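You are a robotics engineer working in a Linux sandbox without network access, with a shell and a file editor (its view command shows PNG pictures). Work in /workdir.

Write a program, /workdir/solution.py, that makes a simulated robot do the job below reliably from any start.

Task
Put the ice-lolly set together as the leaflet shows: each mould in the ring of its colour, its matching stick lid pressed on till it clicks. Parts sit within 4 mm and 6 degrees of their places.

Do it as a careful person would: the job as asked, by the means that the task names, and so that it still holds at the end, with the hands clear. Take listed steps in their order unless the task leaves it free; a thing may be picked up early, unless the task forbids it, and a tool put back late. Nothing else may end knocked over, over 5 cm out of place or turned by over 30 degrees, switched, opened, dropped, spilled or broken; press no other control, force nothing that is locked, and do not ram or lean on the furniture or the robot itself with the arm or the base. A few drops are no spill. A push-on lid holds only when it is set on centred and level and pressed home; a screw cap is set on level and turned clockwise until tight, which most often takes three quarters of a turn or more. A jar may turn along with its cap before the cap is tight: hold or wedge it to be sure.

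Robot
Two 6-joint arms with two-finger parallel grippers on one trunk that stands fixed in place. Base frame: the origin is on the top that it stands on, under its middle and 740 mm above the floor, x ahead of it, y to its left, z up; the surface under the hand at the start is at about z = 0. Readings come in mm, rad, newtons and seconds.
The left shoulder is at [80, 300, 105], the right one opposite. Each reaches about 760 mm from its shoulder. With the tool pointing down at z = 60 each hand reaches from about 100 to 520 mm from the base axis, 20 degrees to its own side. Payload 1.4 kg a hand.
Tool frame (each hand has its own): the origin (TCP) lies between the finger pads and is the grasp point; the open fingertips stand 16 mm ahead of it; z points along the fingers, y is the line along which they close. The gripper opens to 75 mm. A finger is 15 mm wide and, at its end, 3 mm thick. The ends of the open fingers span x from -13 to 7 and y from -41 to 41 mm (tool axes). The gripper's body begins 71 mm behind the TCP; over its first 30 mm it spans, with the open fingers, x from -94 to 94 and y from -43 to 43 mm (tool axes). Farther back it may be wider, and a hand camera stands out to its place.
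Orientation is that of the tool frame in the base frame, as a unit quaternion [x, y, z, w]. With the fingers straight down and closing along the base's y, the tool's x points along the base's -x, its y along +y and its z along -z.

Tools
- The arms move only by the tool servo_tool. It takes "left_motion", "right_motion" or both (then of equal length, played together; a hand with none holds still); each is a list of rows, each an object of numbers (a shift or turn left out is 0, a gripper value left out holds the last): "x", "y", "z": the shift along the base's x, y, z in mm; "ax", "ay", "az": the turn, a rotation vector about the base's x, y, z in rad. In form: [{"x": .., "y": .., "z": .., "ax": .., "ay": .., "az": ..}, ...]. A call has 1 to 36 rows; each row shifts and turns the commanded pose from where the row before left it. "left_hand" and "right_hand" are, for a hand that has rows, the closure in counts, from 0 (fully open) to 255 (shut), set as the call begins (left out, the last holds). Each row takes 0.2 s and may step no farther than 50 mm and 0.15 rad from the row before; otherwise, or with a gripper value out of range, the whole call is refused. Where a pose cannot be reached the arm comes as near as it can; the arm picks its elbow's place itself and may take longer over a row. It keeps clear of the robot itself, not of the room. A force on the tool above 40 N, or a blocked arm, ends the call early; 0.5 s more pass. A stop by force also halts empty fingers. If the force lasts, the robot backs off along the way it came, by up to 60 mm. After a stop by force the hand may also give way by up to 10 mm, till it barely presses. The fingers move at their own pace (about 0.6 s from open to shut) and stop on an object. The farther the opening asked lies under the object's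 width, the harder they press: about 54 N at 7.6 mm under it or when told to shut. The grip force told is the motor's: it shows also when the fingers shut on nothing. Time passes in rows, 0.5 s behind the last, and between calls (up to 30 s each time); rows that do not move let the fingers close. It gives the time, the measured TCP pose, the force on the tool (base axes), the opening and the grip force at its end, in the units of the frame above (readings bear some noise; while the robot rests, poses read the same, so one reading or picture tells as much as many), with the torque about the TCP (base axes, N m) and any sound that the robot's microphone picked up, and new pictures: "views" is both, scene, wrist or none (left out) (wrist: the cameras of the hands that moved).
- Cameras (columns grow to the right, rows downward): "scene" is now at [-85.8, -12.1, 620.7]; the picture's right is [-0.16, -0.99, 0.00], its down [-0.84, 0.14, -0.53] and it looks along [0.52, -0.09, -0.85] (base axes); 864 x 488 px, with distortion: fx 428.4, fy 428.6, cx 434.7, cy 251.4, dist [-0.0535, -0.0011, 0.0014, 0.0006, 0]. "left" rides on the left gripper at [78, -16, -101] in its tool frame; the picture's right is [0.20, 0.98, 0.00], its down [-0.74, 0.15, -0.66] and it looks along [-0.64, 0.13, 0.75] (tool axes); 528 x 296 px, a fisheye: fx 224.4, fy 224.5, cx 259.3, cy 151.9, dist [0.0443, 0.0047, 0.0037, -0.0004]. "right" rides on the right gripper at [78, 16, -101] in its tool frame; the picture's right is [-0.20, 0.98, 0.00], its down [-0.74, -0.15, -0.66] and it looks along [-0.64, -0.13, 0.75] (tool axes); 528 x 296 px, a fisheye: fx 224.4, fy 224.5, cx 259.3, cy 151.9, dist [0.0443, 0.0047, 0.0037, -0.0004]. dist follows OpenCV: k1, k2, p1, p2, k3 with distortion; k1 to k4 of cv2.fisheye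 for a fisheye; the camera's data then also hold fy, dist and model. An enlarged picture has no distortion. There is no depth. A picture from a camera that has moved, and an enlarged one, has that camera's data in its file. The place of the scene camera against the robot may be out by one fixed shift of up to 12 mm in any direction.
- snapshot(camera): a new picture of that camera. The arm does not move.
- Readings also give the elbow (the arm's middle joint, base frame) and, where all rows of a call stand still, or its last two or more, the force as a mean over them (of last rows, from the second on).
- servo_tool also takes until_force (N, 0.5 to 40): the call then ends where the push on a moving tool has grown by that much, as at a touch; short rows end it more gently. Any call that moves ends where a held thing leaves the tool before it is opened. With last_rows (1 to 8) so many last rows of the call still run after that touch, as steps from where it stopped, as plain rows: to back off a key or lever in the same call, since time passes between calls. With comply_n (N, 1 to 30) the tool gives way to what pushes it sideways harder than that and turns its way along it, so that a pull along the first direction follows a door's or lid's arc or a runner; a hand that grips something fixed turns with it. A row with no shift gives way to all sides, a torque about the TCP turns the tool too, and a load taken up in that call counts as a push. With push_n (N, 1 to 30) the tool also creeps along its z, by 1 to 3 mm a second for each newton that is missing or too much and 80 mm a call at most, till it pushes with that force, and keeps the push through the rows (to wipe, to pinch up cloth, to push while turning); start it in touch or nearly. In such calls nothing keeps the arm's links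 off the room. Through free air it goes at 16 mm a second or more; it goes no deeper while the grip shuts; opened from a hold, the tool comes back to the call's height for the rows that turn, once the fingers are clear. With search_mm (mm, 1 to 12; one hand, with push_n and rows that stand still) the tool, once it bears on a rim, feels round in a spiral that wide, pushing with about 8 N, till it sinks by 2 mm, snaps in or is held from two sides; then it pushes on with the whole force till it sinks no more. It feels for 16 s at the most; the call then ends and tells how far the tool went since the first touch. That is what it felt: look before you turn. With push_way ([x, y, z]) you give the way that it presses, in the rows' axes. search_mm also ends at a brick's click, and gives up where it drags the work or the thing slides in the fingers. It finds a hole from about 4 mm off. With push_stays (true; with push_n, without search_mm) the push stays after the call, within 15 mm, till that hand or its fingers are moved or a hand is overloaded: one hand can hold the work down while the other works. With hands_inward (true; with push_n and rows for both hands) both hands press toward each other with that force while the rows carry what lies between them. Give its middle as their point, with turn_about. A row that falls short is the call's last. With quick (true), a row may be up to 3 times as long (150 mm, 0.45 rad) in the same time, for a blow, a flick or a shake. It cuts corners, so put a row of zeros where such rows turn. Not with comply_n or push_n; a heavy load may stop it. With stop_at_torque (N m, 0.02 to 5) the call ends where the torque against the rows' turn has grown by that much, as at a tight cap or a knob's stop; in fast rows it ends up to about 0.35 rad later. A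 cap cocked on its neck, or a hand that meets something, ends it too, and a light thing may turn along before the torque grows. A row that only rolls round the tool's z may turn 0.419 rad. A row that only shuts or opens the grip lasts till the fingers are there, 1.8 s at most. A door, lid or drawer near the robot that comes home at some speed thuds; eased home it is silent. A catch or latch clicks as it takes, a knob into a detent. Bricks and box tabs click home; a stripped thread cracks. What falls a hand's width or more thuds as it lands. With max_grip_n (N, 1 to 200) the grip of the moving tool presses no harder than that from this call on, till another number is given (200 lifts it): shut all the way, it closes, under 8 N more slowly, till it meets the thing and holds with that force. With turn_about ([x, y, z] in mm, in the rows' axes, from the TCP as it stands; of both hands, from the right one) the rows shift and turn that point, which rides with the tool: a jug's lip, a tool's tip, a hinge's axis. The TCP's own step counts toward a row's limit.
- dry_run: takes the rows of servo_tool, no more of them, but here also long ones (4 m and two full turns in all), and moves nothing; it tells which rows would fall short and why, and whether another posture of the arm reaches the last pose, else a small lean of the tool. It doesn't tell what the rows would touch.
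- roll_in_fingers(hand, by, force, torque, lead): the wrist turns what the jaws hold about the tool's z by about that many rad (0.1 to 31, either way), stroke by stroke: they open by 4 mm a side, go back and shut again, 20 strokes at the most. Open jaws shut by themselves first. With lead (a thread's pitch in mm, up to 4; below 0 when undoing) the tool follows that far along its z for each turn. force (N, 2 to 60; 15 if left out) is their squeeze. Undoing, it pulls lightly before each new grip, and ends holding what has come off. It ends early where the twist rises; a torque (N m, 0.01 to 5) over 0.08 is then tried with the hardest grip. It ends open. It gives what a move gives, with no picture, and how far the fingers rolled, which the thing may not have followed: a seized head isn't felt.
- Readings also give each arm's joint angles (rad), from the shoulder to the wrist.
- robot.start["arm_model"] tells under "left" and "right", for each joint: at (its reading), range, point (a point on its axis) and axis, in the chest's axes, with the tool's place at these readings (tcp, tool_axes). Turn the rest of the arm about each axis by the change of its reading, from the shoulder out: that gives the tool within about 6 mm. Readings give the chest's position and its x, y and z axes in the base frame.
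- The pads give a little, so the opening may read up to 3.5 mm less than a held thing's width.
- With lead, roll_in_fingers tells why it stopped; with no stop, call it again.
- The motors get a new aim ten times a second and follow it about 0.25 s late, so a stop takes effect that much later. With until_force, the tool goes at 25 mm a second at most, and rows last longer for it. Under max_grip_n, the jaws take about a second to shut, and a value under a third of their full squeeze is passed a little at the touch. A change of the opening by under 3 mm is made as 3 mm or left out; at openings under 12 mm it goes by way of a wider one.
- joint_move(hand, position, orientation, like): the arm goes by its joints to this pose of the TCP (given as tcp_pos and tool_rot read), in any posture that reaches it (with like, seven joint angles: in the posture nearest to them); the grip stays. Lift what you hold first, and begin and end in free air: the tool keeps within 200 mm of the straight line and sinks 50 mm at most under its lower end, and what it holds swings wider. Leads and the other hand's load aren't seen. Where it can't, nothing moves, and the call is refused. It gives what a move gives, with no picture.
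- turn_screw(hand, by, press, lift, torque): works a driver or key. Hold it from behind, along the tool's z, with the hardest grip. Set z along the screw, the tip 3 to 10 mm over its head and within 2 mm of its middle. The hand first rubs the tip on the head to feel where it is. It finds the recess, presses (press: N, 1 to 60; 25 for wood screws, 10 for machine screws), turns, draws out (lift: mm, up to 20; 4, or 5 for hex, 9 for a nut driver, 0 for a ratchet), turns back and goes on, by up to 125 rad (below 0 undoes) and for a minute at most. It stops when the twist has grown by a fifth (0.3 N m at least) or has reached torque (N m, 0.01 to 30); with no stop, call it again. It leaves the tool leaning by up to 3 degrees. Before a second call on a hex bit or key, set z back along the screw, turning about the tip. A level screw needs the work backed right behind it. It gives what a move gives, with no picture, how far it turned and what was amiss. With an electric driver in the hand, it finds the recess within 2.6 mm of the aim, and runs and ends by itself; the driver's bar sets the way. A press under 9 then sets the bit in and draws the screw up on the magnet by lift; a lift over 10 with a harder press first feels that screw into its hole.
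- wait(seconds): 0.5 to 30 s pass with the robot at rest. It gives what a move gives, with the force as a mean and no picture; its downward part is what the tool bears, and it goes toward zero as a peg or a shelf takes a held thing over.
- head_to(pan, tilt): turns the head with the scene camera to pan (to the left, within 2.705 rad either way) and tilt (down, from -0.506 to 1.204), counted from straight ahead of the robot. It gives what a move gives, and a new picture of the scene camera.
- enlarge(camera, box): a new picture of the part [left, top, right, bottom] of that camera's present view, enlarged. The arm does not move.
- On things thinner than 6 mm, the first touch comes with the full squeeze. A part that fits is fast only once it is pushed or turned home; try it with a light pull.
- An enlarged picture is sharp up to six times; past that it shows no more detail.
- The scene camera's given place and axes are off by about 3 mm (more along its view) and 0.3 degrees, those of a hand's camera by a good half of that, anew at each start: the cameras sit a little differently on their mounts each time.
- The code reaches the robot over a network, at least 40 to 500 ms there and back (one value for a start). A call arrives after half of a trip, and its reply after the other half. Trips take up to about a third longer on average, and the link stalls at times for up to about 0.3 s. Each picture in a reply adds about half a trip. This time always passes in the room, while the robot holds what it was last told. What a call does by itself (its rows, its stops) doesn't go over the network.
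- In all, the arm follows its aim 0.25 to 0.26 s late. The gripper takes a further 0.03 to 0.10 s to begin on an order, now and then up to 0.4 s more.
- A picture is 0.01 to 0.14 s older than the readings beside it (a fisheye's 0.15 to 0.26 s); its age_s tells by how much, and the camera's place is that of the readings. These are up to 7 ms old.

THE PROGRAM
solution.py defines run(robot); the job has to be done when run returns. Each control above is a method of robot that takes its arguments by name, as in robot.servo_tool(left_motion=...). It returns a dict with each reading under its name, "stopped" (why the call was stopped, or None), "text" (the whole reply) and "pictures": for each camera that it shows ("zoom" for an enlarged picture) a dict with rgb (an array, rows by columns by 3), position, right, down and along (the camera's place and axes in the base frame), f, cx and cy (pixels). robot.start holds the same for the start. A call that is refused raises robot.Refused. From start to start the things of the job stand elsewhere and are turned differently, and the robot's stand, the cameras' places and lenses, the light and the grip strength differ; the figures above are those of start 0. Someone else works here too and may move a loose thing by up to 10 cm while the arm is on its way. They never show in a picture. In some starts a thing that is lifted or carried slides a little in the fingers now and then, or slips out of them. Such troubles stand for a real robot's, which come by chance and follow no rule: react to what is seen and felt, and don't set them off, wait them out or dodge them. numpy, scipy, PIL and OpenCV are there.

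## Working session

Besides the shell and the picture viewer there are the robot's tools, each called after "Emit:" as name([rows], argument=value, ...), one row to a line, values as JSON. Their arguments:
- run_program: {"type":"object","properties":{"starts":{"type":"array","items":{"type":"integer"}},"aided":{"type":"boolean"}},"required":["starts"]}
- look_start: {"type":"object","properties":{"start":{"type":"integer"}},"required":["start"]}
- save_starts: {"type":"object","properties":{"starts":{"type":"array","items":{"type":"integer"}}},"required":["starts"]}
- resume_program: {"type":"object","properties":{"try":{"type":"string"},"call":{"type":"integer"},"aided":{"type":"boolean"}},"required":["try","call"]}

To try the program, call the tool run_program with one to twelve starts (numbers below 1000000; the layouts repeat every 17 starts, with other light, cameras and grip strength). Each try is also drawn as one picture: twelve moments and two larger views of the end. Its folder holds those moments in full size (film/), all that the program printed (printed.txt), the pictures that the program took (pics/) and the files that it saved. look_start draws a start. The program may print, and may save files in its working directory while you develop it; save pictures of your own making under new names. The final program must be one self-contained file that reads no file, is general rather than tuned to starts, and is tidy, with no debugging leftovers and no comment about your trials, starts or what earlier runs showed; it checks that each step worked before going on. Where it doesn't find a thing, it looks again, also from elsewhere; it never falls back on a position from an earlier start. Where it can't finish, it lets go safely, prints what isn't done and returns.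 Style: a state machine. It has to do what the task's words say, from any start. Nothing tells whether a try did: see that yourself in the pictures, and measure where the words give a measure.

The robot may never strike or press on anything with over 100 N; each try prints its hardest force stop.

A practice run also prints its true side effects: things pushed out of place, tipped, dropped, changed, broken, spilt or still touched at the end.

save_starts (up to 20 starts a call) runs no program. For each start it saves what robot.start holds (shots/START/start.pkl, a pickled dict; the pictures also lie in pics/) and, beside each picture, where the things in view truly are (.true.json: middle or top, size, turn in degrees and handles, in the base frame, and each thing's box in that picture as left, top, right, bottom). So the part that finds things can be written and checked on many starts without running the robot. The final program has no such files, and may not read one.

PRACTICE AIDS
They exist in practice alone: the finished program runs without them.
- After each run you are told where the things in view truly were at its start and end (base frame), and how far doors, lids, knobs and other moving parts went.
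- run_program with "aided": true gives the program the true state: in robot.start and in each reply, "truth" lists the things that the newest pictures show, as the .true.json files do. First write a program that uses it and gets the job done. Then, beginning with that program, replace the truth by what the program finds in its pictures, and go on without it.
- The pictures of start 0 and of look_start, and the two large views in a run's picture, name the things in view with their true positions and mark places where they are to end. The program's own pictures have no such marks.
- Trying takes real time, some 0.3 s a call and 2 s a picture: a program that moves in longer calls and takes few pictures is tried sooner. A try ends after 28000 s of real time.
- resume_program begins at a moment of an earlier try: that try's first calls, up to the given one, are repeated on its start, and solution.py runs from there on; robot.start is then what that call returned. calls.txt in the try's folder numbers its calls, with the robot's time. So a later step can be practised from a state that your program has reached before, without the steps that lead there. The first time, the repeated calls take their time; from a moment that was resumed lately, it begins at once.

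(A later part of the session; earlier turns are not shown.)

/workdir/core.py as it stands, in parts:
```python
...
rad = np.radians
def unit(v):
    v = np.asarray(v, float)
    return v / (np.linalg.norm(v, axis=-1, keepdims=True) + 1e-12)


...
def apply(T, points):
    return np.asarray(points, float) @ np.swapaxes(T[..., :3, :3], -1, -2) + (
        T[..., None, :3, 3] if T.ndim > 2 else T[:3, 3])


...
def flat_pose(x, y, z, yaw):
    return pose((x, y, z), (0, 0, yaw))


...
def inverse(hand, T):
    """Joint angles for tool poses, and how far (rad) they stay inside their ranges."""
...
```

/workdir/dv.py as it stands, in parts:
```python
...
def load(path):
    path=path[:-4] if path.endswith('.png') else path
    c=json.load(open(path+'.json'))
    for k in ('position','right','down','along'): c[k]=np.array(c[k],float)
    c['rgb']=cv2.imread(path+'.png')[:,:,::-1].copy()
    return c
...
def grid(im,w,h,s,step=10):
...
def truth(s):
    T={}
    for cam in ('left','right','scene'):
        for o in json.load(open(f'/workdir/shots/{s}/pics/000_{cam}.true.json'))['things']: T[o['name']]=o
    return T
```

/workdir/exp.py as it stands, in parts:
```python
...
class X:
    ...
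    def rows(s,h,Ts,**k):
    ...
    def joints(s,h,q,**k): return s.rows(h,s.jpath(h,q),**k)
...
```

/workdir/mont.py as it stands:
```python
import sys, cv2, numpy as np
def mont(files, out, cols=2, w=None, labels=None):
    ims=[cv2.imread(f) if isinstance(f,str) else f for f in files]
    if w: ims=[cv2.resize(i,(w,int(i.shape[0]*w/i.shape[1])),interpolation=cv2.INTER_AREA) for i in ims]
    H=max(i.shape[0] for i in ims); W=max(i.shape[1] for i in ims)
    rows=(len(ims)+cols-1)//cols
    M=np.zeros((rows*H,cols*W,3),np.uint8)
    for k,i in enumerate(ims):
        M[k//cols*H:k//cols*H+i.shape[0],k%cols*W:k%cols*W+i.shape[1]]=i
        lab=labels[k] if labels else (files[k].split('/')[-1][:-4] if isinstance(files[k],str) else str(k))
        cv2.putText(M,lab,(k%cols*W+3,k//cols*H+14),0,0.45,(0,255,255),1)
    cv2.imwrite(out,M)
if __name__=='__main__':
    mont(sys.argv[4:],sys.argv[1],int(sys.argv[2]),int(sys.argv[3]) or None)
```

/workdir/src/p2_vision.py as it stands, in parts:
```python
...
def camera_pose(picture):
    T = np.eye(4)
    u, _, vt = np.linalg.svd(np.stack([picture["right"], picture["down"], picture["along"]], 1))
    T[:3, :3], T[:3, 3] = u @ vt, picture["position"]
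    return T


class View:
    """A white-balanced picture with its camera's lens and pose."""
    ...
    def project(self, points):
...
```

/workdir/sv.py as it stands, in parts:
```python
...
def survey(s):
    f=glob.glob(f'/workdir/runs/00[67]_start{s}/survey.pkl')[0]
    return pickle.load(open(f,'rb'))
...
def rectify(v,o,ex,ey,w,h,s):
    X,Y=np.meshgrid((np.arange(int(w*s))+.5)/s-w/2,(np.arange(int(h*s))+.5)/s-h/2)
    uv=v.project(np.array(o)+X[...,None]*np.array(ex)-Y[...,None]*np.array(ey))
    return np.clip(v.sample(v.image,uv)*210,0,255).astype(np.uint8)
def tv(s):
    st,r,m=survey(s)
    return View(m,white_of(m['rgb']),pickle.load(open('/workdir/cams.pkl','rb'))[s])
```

View /workdir/v/a.png

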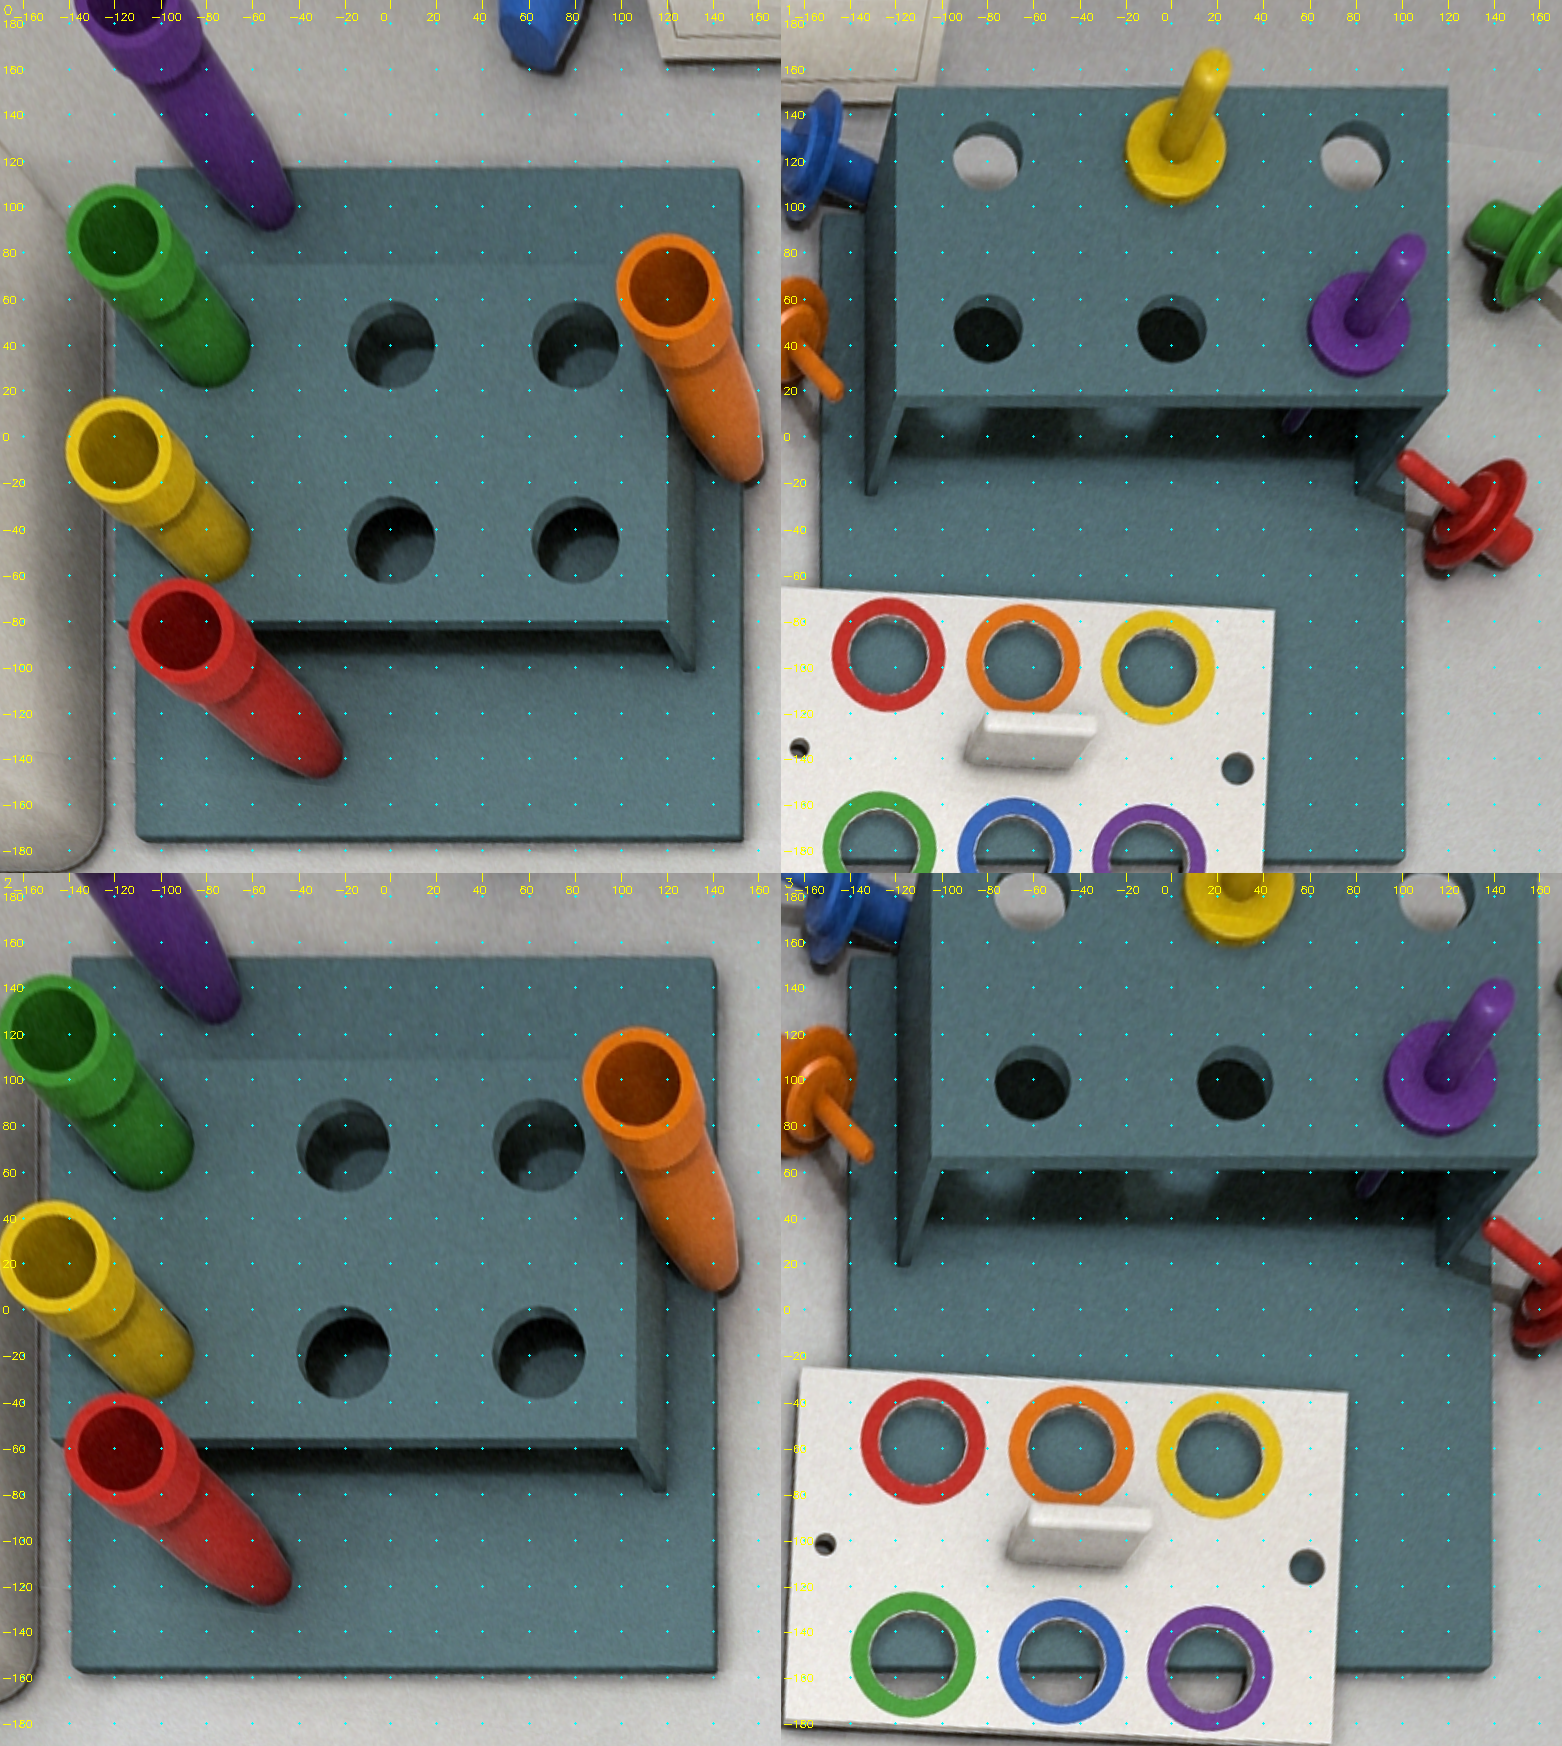

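```bash
cd /workdir && python3 - <<'EOF'
from sv import *
from dv import grid,save
from mont import mont
ims=[]
for s,z in ((2,0),(9,0),(9,90),(15,0)):
    v=tv(s)
    im=rectify(v,(400,-100,z),(0,-1,0),(1,0,0),1600,1100,0.56)
    ims.append(grid(im,1600,1100,0.56,100)[:,:,::-1])
mont(ims,'v/a.png',2)
EOF
```

```text
(no output)
```

View /workdir/v/a.png

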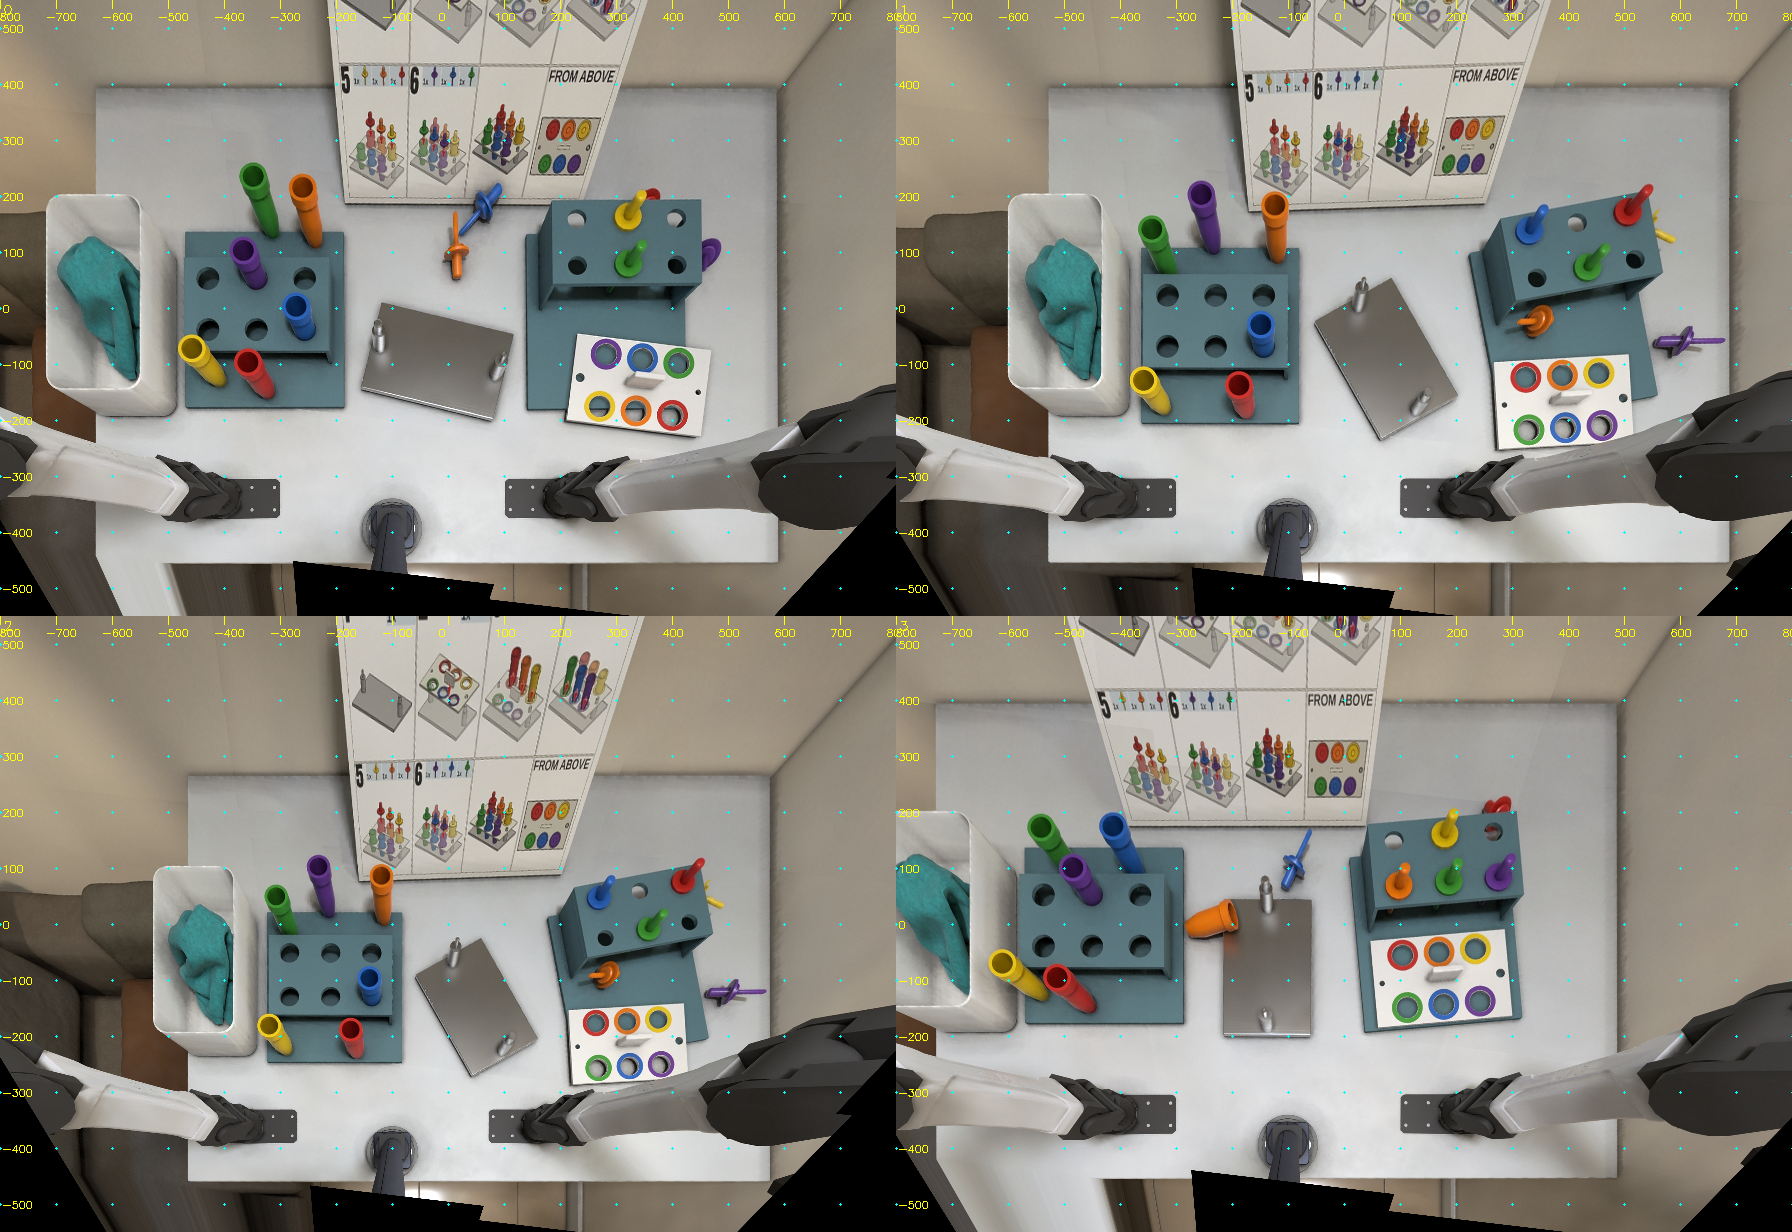

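```bash
cd /workdir && python3 - <<'EOF'
from sv import *
from dv import grid,save
from mont import mont
v=tv(15)
l=rad(35)
im=rectify(v,np.array([577,75,0])+150*np.array([np.sin(l),0,np.cos(l)]),(0,-1,0),(np.sin(l),0,np.cos(l)),480,340,2.2)
a=grid(im,480,340,2.2,20)[:,:,::-1]
cv2.imwrite('v/a.png',a)
ims=[]
for s in range(17):
    v=tv(s)
    im=rectify(v,(400,-50,0),(0,-1,0),(1,0,0),1600,1000,0.22)
    ims.append(im[:,:,::-1])
mont(ims,'v/b.png',5)
EOF
```

```text
(no output)
```

View /workdir/v/a.png

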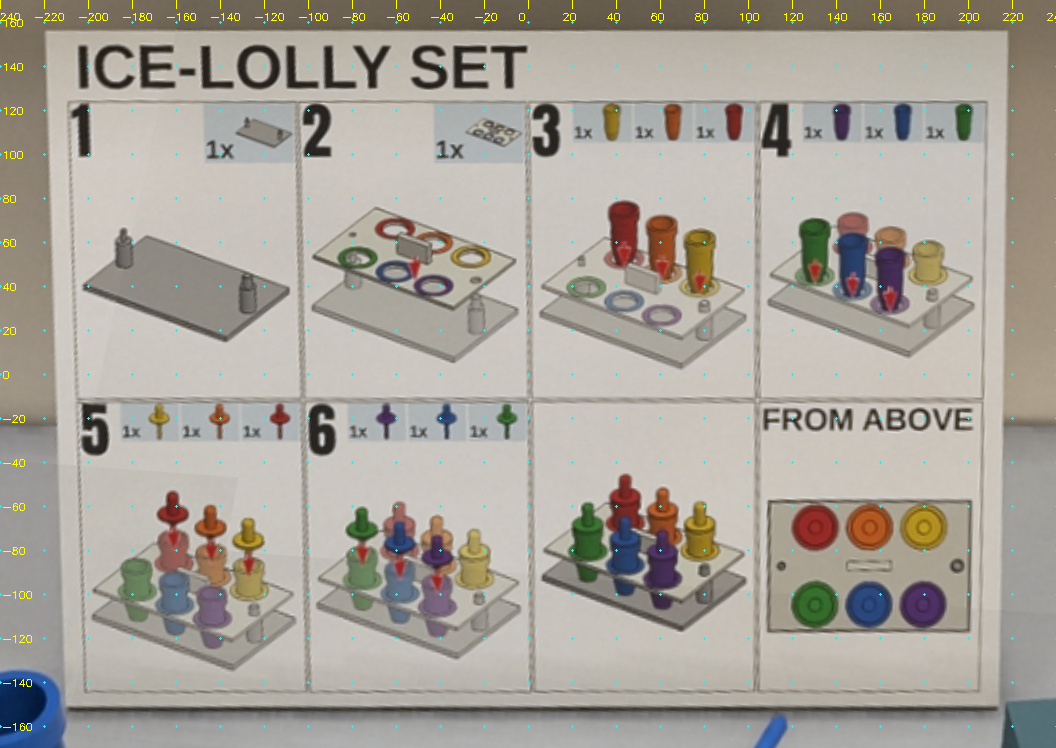

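View /workdir/v/b.png

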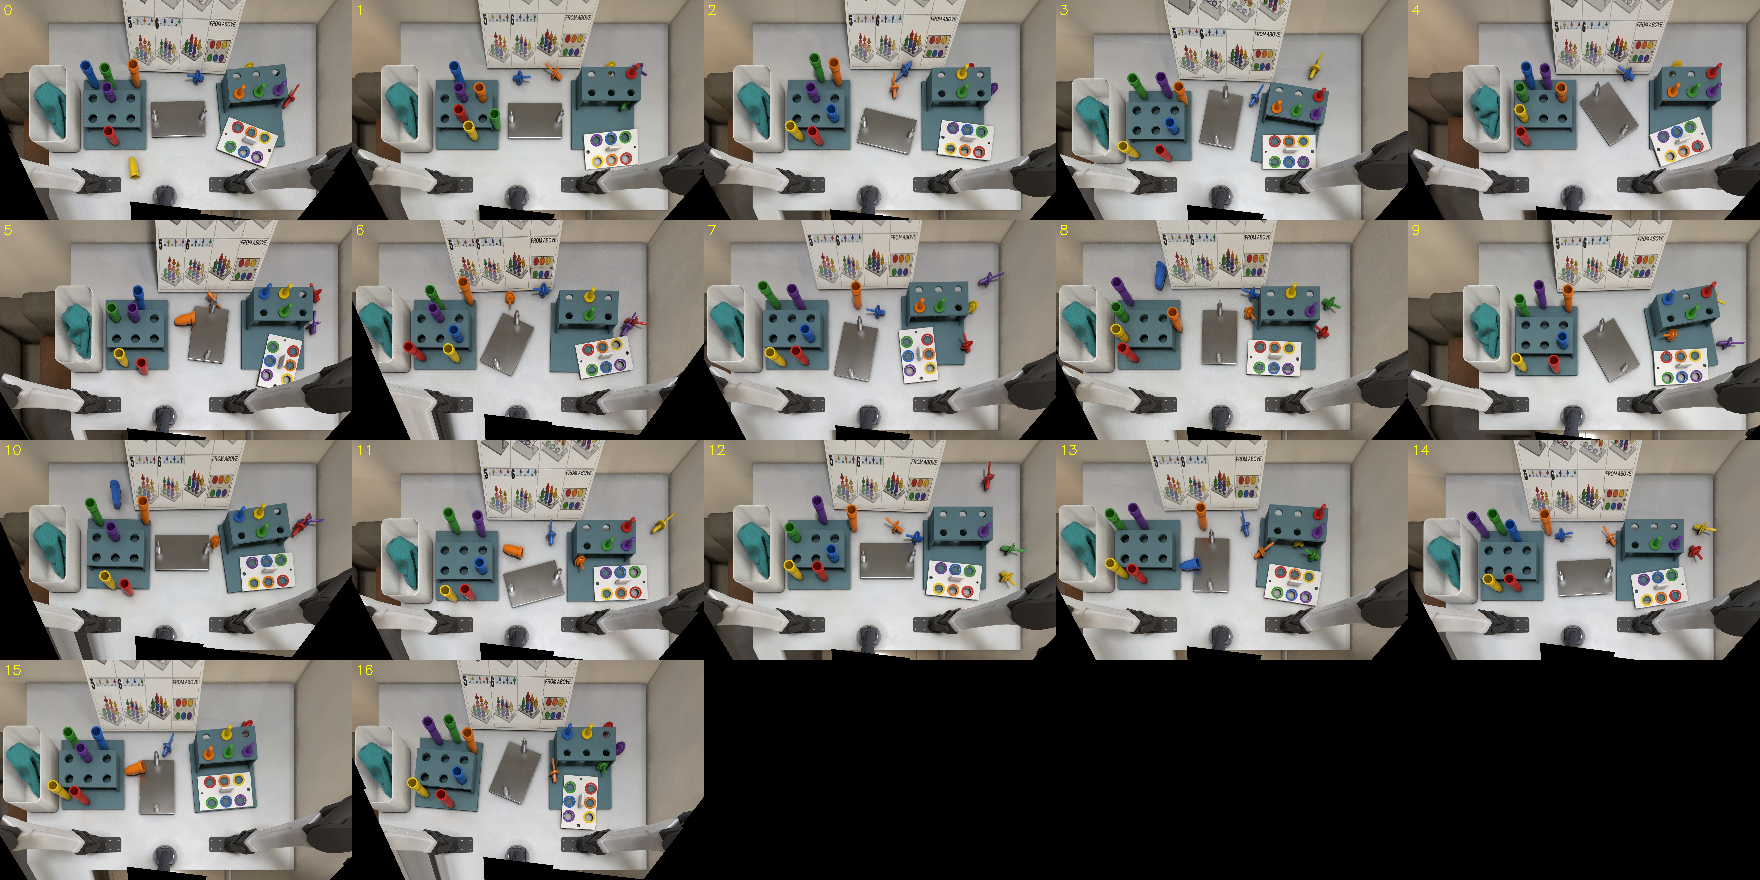

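```bash
cd /workdir
ls runs/003_start0/pics runs/; sed -n 1,60p runs/003_start0/calls.txt | cut -c1-150
```

```text
runs/:
002_start0
003_start0
005_start0
005_start17
005_start34
006_start0
006_start1
006_start10
006_start11
006_start2
006_start3
006_start4
006_start5
006_start6
006_start7
006_start8
006_start9
007_start12
007_start13
007_start14
007_start15
007_start16

runs/003_start0/pics:
000_left.json
000_left.png
000_right.json
000_right.png
000_scene.json
000_scene.png
001_scene.json
001_scene.png
006_zoom.json
006_zoom.png
007_right.json
007_right.png
008_zoom.json
008_zoom.png
009_right.json
009_right.png
011_zoom.json
011_zoom.png
012_right.json
012_right.png
013_zoom.json
013_zoom.png
014_zoom.json
014_zoom.png
015_right.json
015_right.png
1 1.2 s head_to
2 2.6 s servo_tool
3 5.9 s servo_tool
4 6.9 s servo_tool
5 7.0 s enlarge
6 10.8 s servo_tool
7 11.1 s enlarge
8 12.5 s servo_tool
9 12.7 s enlarge
10 16.3 s servo_tool
11 16.6 s enlarge
12 16.9 s enlarge
13 17.1 s snapshot
14 18.1 s servo_tool
15 19.0 s servo_tool
16 19.9 s servo_tool
17 20.8 s servo_tool
18 21.7 s servo_tool
19 22.6 s servo_tool
20 23.5 s servo_tool
21 24.4 s servo_tool
22 25.3 s servo_tool
23 26.2 s servo_tool
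24 27.1 s servo_tool
25 28.0 s servo_tool
26 28.9 s servo_tool
27 29.8 s servo_tool
28 30.6 s servo_tool
29 31.5 s servo_tool
30 32.5 s servo_tool
31 33.4 s servo_tool
32 34.4 s servo_tool
33 35.4 s servo_tool
34 36.3 s servo_tool
35 37.2 s servo_tool
36 38.1 s servo_tool
37 39.0 s servo_tool
38 40.0 s servo_tool
39 40.9 s servo_tool
40 41.8 s servo_tool
41 42.7 s servo_tool
42 43.7 s servo_tool
43 44.6 s servo_tool
44 45.5 s servo_tool
45 46.4 s servo_tool
46 47.3 s servo_tool
47 48.2 s servo_tool
48 49.0 s servo_tool
49 49.9 s servo_tool
50 50.8 s servo_tool
51 51.7 s servo_tool
52 52.6 s servo_tool
53 53.5 s servo_tool
54 54.4 s servo_tool
55 55.3 s servo_tool
56 56.2 s servo_tool
57 57.1 s servo_tool
58 58.0 s servo_tool
59 58.9 s servo_tool
60 59.8 s servo_tool
```

```bash
cd /workdir && cat > solution.py <<'EOF'
import sys; sys.path.insert(0,'/workdir')
from exp import *
def run(robot):
    x=X(robot); h='right'
    q=x.q(h); q1=q.copy(); q1[1]-=0.15; q1[2]-=0.15;q1[3]=1.4
    x.joints(h,q1)
    x.joints(h,np.array([q[0],-0.3,1.6,1.4,0,0]))
    r=robot.head_to(pan=-0.3,tilt=0.85); p=r['pictures']['scene']
    v=View(p,np.ones(3),camera_pose(p))
    P=np.array([280,-120,260.]); z=unit([0.3,0.95,0]); d=unit(P-50*z-v.T[:3,3]); z=unit(z-(z@d)*d)
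    out=[]
    for name,cands in (('x',[np.c_[s*d,np.cross(z,s*d),z] for s in (1,-1)]),('y',[np.c_[np.cross(s*d,z),s*d,z] for s in (1,-1)])):
        for R in cands:
            T=np.eye(4); T[:3,:3]=R; T[:3,3]=P
            q,m=inverse(h,T); print(name,q,m)
            if m<0.05: continue
            x.joints(h,q)
            for c in ((0,110,170,255) if name=='x' else (0,)):
                x.rows(h,[T]*5,right_hand=c)
                uv=v.project(P-70*z); b=[int(uv[0]-150),int(uv[1]-100),int(uv[0]+150),int(uv[1]+100)]
                out.append((name,c,x.r['right_finger_gap'],x.T(h),robot.enlarge(camera='scene',box=b)['pictures']['zoom']))
                print(c,x.r['right_finger_gap'])
    pickle.dump(out,open('grip.pkl','wb'))
EOF
```

```text
(no output)
```

Emit:
run_program(starts=[0])

```text
start 0: the program ran to its end; ended at 24 s after 15 calls; force stops 0; side effects: none; picture: runs/008_start0/film.png
truly, at the start (base frame, mm): steel lolly stand middle [353.0, -59.0, 34.0], turned 92.0 degrees; white rack plate middle [246.0, -367.0, 25.0], turned -111.0 degrees; green lolly mould middle [490.0, 233.0, 51.0], turned -99.0 degrees; purple lolly mould middle [415.0, 225.0, 51.0], turned -90.0 degrees; orange lolly mould middle [503.0, 124.0, 51.0], turned 50.0 degrees; yellow lolly mould middle [131.0, 140.0, 19.0], turned 90.0 degrees; red lolly mould middle [245.0, 219.0, 51.0], turned 163.0 degrees; blue lolly mould middle [498.0, 307.0, 51.0], turned -89.0 degrees; blue stick lid middle [526.0, -132.0, 24.0], turned -152.0 degrees; yellow stick lid middle [555.0, -363.0, 24.0], turned -26.0 degrees; red stick lid middle [441.0, -552.0, 24.0], turned -120.0 degrees; orange stick lid middle [414.0, -301.0, 56.0], turned -85.0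 degrees; green stick lid middle [421.0, -381.0, 56.0], turned -85.0 degrees; purple stick lid middle [429.0, -460.0, 56.0], turned -85.0 degrees; left mould board middle [375.0, 225.0, 22.0], turned -90.0 degrees; small teal t-shirt middle [369.0, 449.0, 43.0], its own corners (two of the hem, then the upper outer ends) [[363.0, 514.0, 5.0], [372.0, 456.0, 5.0], [263.0, 413.0, 5.0], [444.0, 502.0, 5.0]], the middle of its top edge [347.0, 403.0, 12.0], 16% lying open
truly, at the end (base frame, mm): steel lolly stand middle [353.0, -59.0, 34.0], turned 92.0 degrees; white rack plate middle [246.0, -367.0, 25.0], turned -111.0 degrees; green lolly mould middle [490.0, 233.0, 51.0], turned -99.0 degrees; purple lolly mould middle [415.0, 225.0, 51.0], turned -90.0 degrees; orange lolly mould middle [503.0, 124.0, 51.0], turned 50.0 degrees; yellow lolly mould middle [131.0, 140.0, 19.0], turned 90.0 degrees; red lolly mould middle [245.0, 219.0, 51.0], turned 163.0 degrees; blue lolly mould middle [498.0, 307.0, 51.0], turned -89.0 degrees; blue stick lid middle [526.0, -132.0, 24.0], turned -152.0 degrees; orange stick lid middle [414.0, -301.0, 56.0], turned -85.0 degrees; green stick lid middle [421.0, -381.0, 56.0], turned -85.0 degrees; left mould board middle [375.0, 225.0, 22.0], turned -90.0 degrees; small teal t-shirt middle [369.0, 449.0, 43.0], its own corners (two of the hem, then the upper outer ends) [[363.0, 514.0, 5.0], [372.0, 456.0, 5.0], [263.0, 413.0, 5.0], [444.0, 502.0, 5.0]], the middle of its top edge [347.0, 403.0, 12.0], 16% lying open; washing basket middle [355.0, 455.0, 45.0], turned 180.0 degrees; right mould board middle [374.0, -385.0, 32.0], turned -85.0 degrees; leaflet middle [662.0, -64.0, 133.0], turned -92.0 degrees
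x [ 0.26 -0.89  2.57 -0.04 -0.96 -0.84] 0.24478397914288125
0 74.9
110 42.9
170 25.1
255 0.0
x [ 0.06 -0.55  2.71 -0.48 -1.16  2.26] -0.20111304849150624
y [ 0.24 -0.9   2.82 -0.27 -0.98 -2.42] -0.35791312825027966
y [ 0.07 -0.61  2.48 -0.19 -1.15  0.69] 0.3885415081272203
0 74.9
```

```bash
cd /workdir && python3 - <<'EOF'
from sv import *
from dv import grid,save
from mont import mont
out=pickle.load(open('runs/008_start0/grip.pkl','rb'))
ims=[]
for name,c,gap,T,p in out:
    if c==170: continue
    v=View(p,np.array([150,140,130.]),camera_pose(p))
    v.image=v.image**0.6
    ex=T[:3,2]; ey=T[:3,1] if name=='x' else T[:3,0]
    im=rectify(v,T[:3,3]-100*ex,ex,ey,280,220,3.1)
    ims.append(grid(im,280,220,3.1,20)[:,:,::-1])
mont(ims,'v/a.png',2)
EOF
```

```text
(no output)
```

View /workdir/v/a.png

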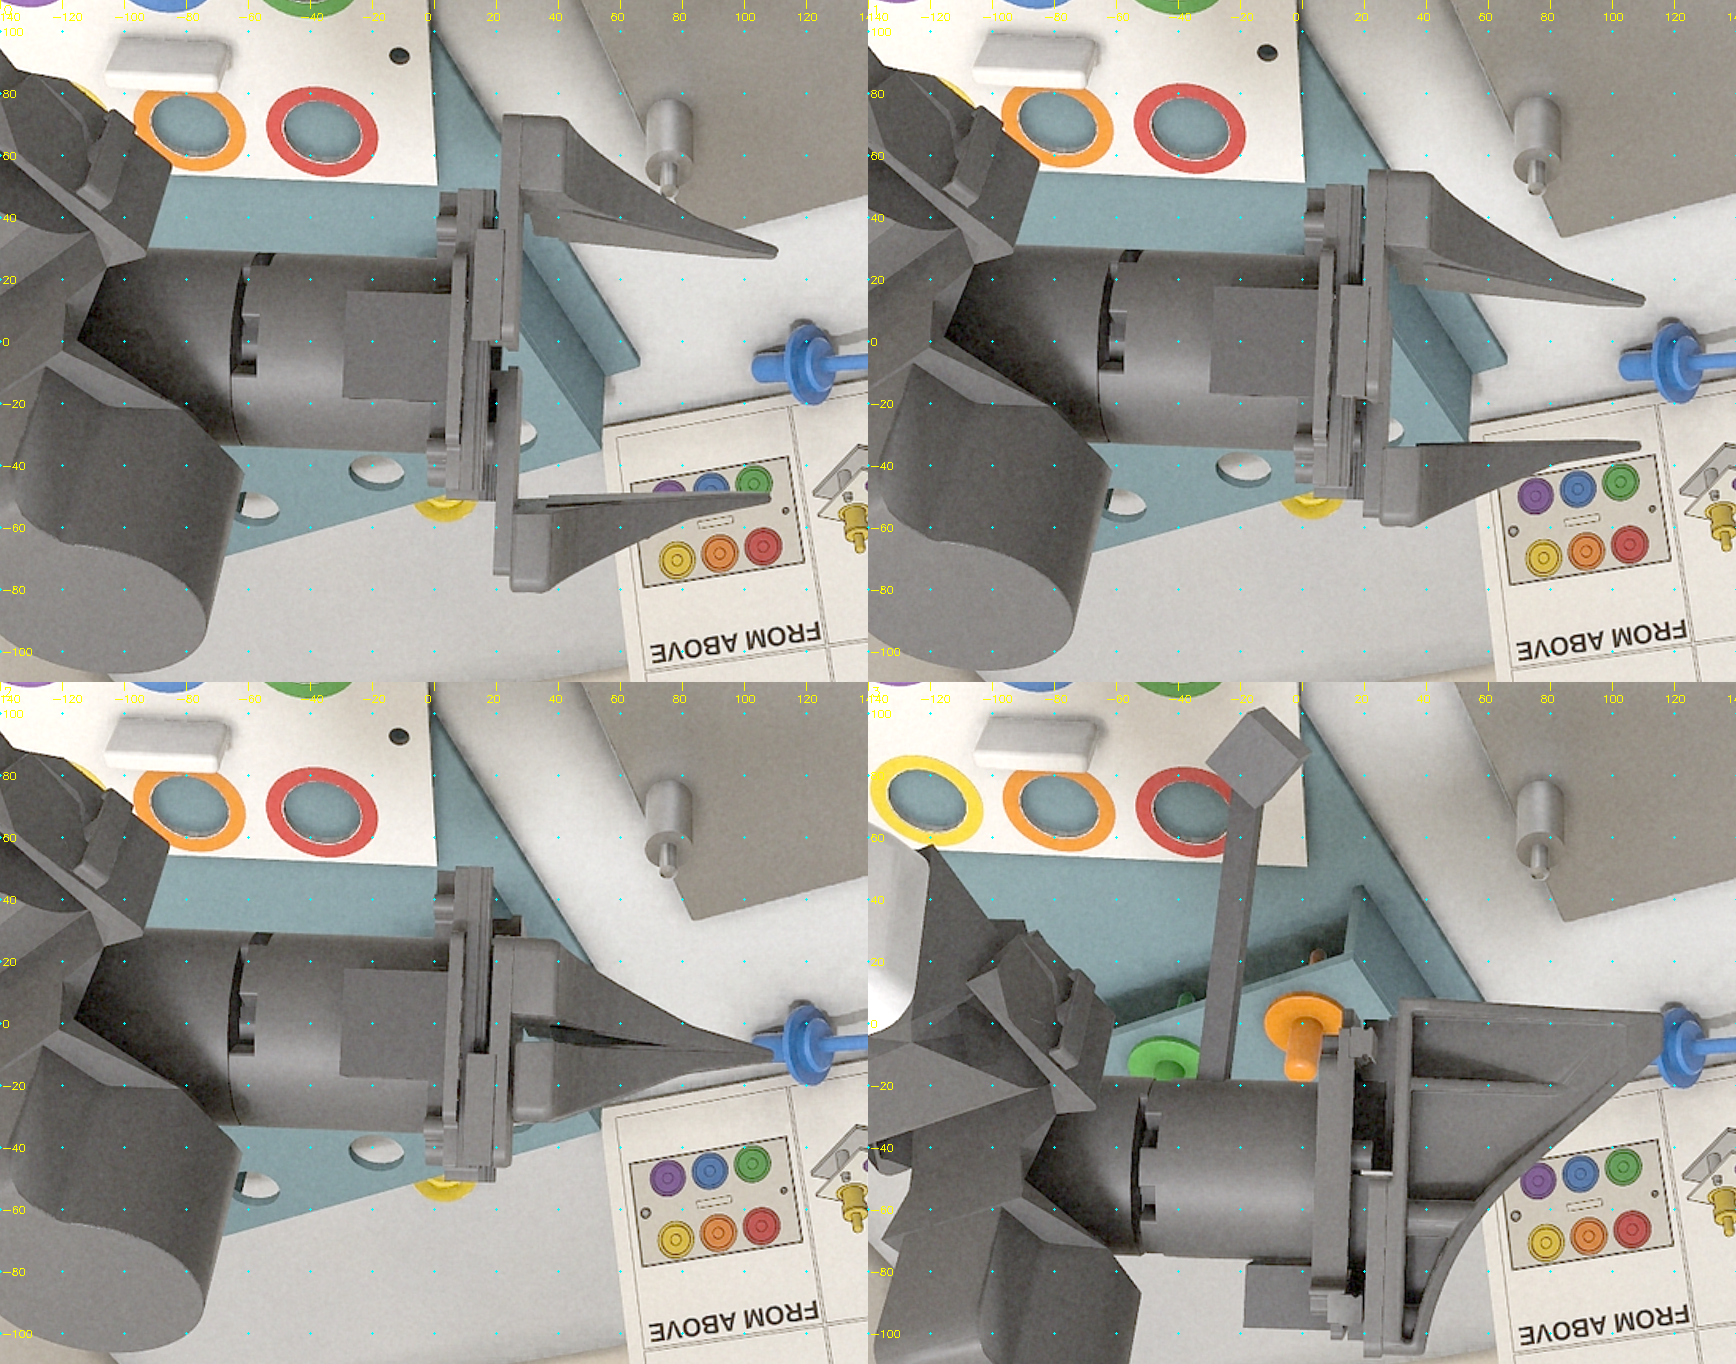

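```bash
cd /workdir
python3 - <<'EOF'
from sv import *
from mont import mont
ims=[]
for s in (0,2,3,4,5,7,10,11,13,14,15,16):
    v=tv(s); o=truth(s)['steel lolly stand']
    T=flat_pose(*o['centre'][:2],0,rad(o['yaw']))
    c=v.project(apply(T,[0,0,20])); w=int(v.focal[0]*0.23); h=int(w*0.72)
    im=np.clip(v.image[int(c[1])-h:int(c[1])+h,int(c[0])-w:int(c[0])+w]*210,0,255).astype(np.uint8)[:,:,::-1]
    ims.append(cv2.resize(im,(480,346),interpolation=cv2.INTER_CUBIC))
mont(ims,'v/a.png',4)
EOF
```

```text
(no output)
```

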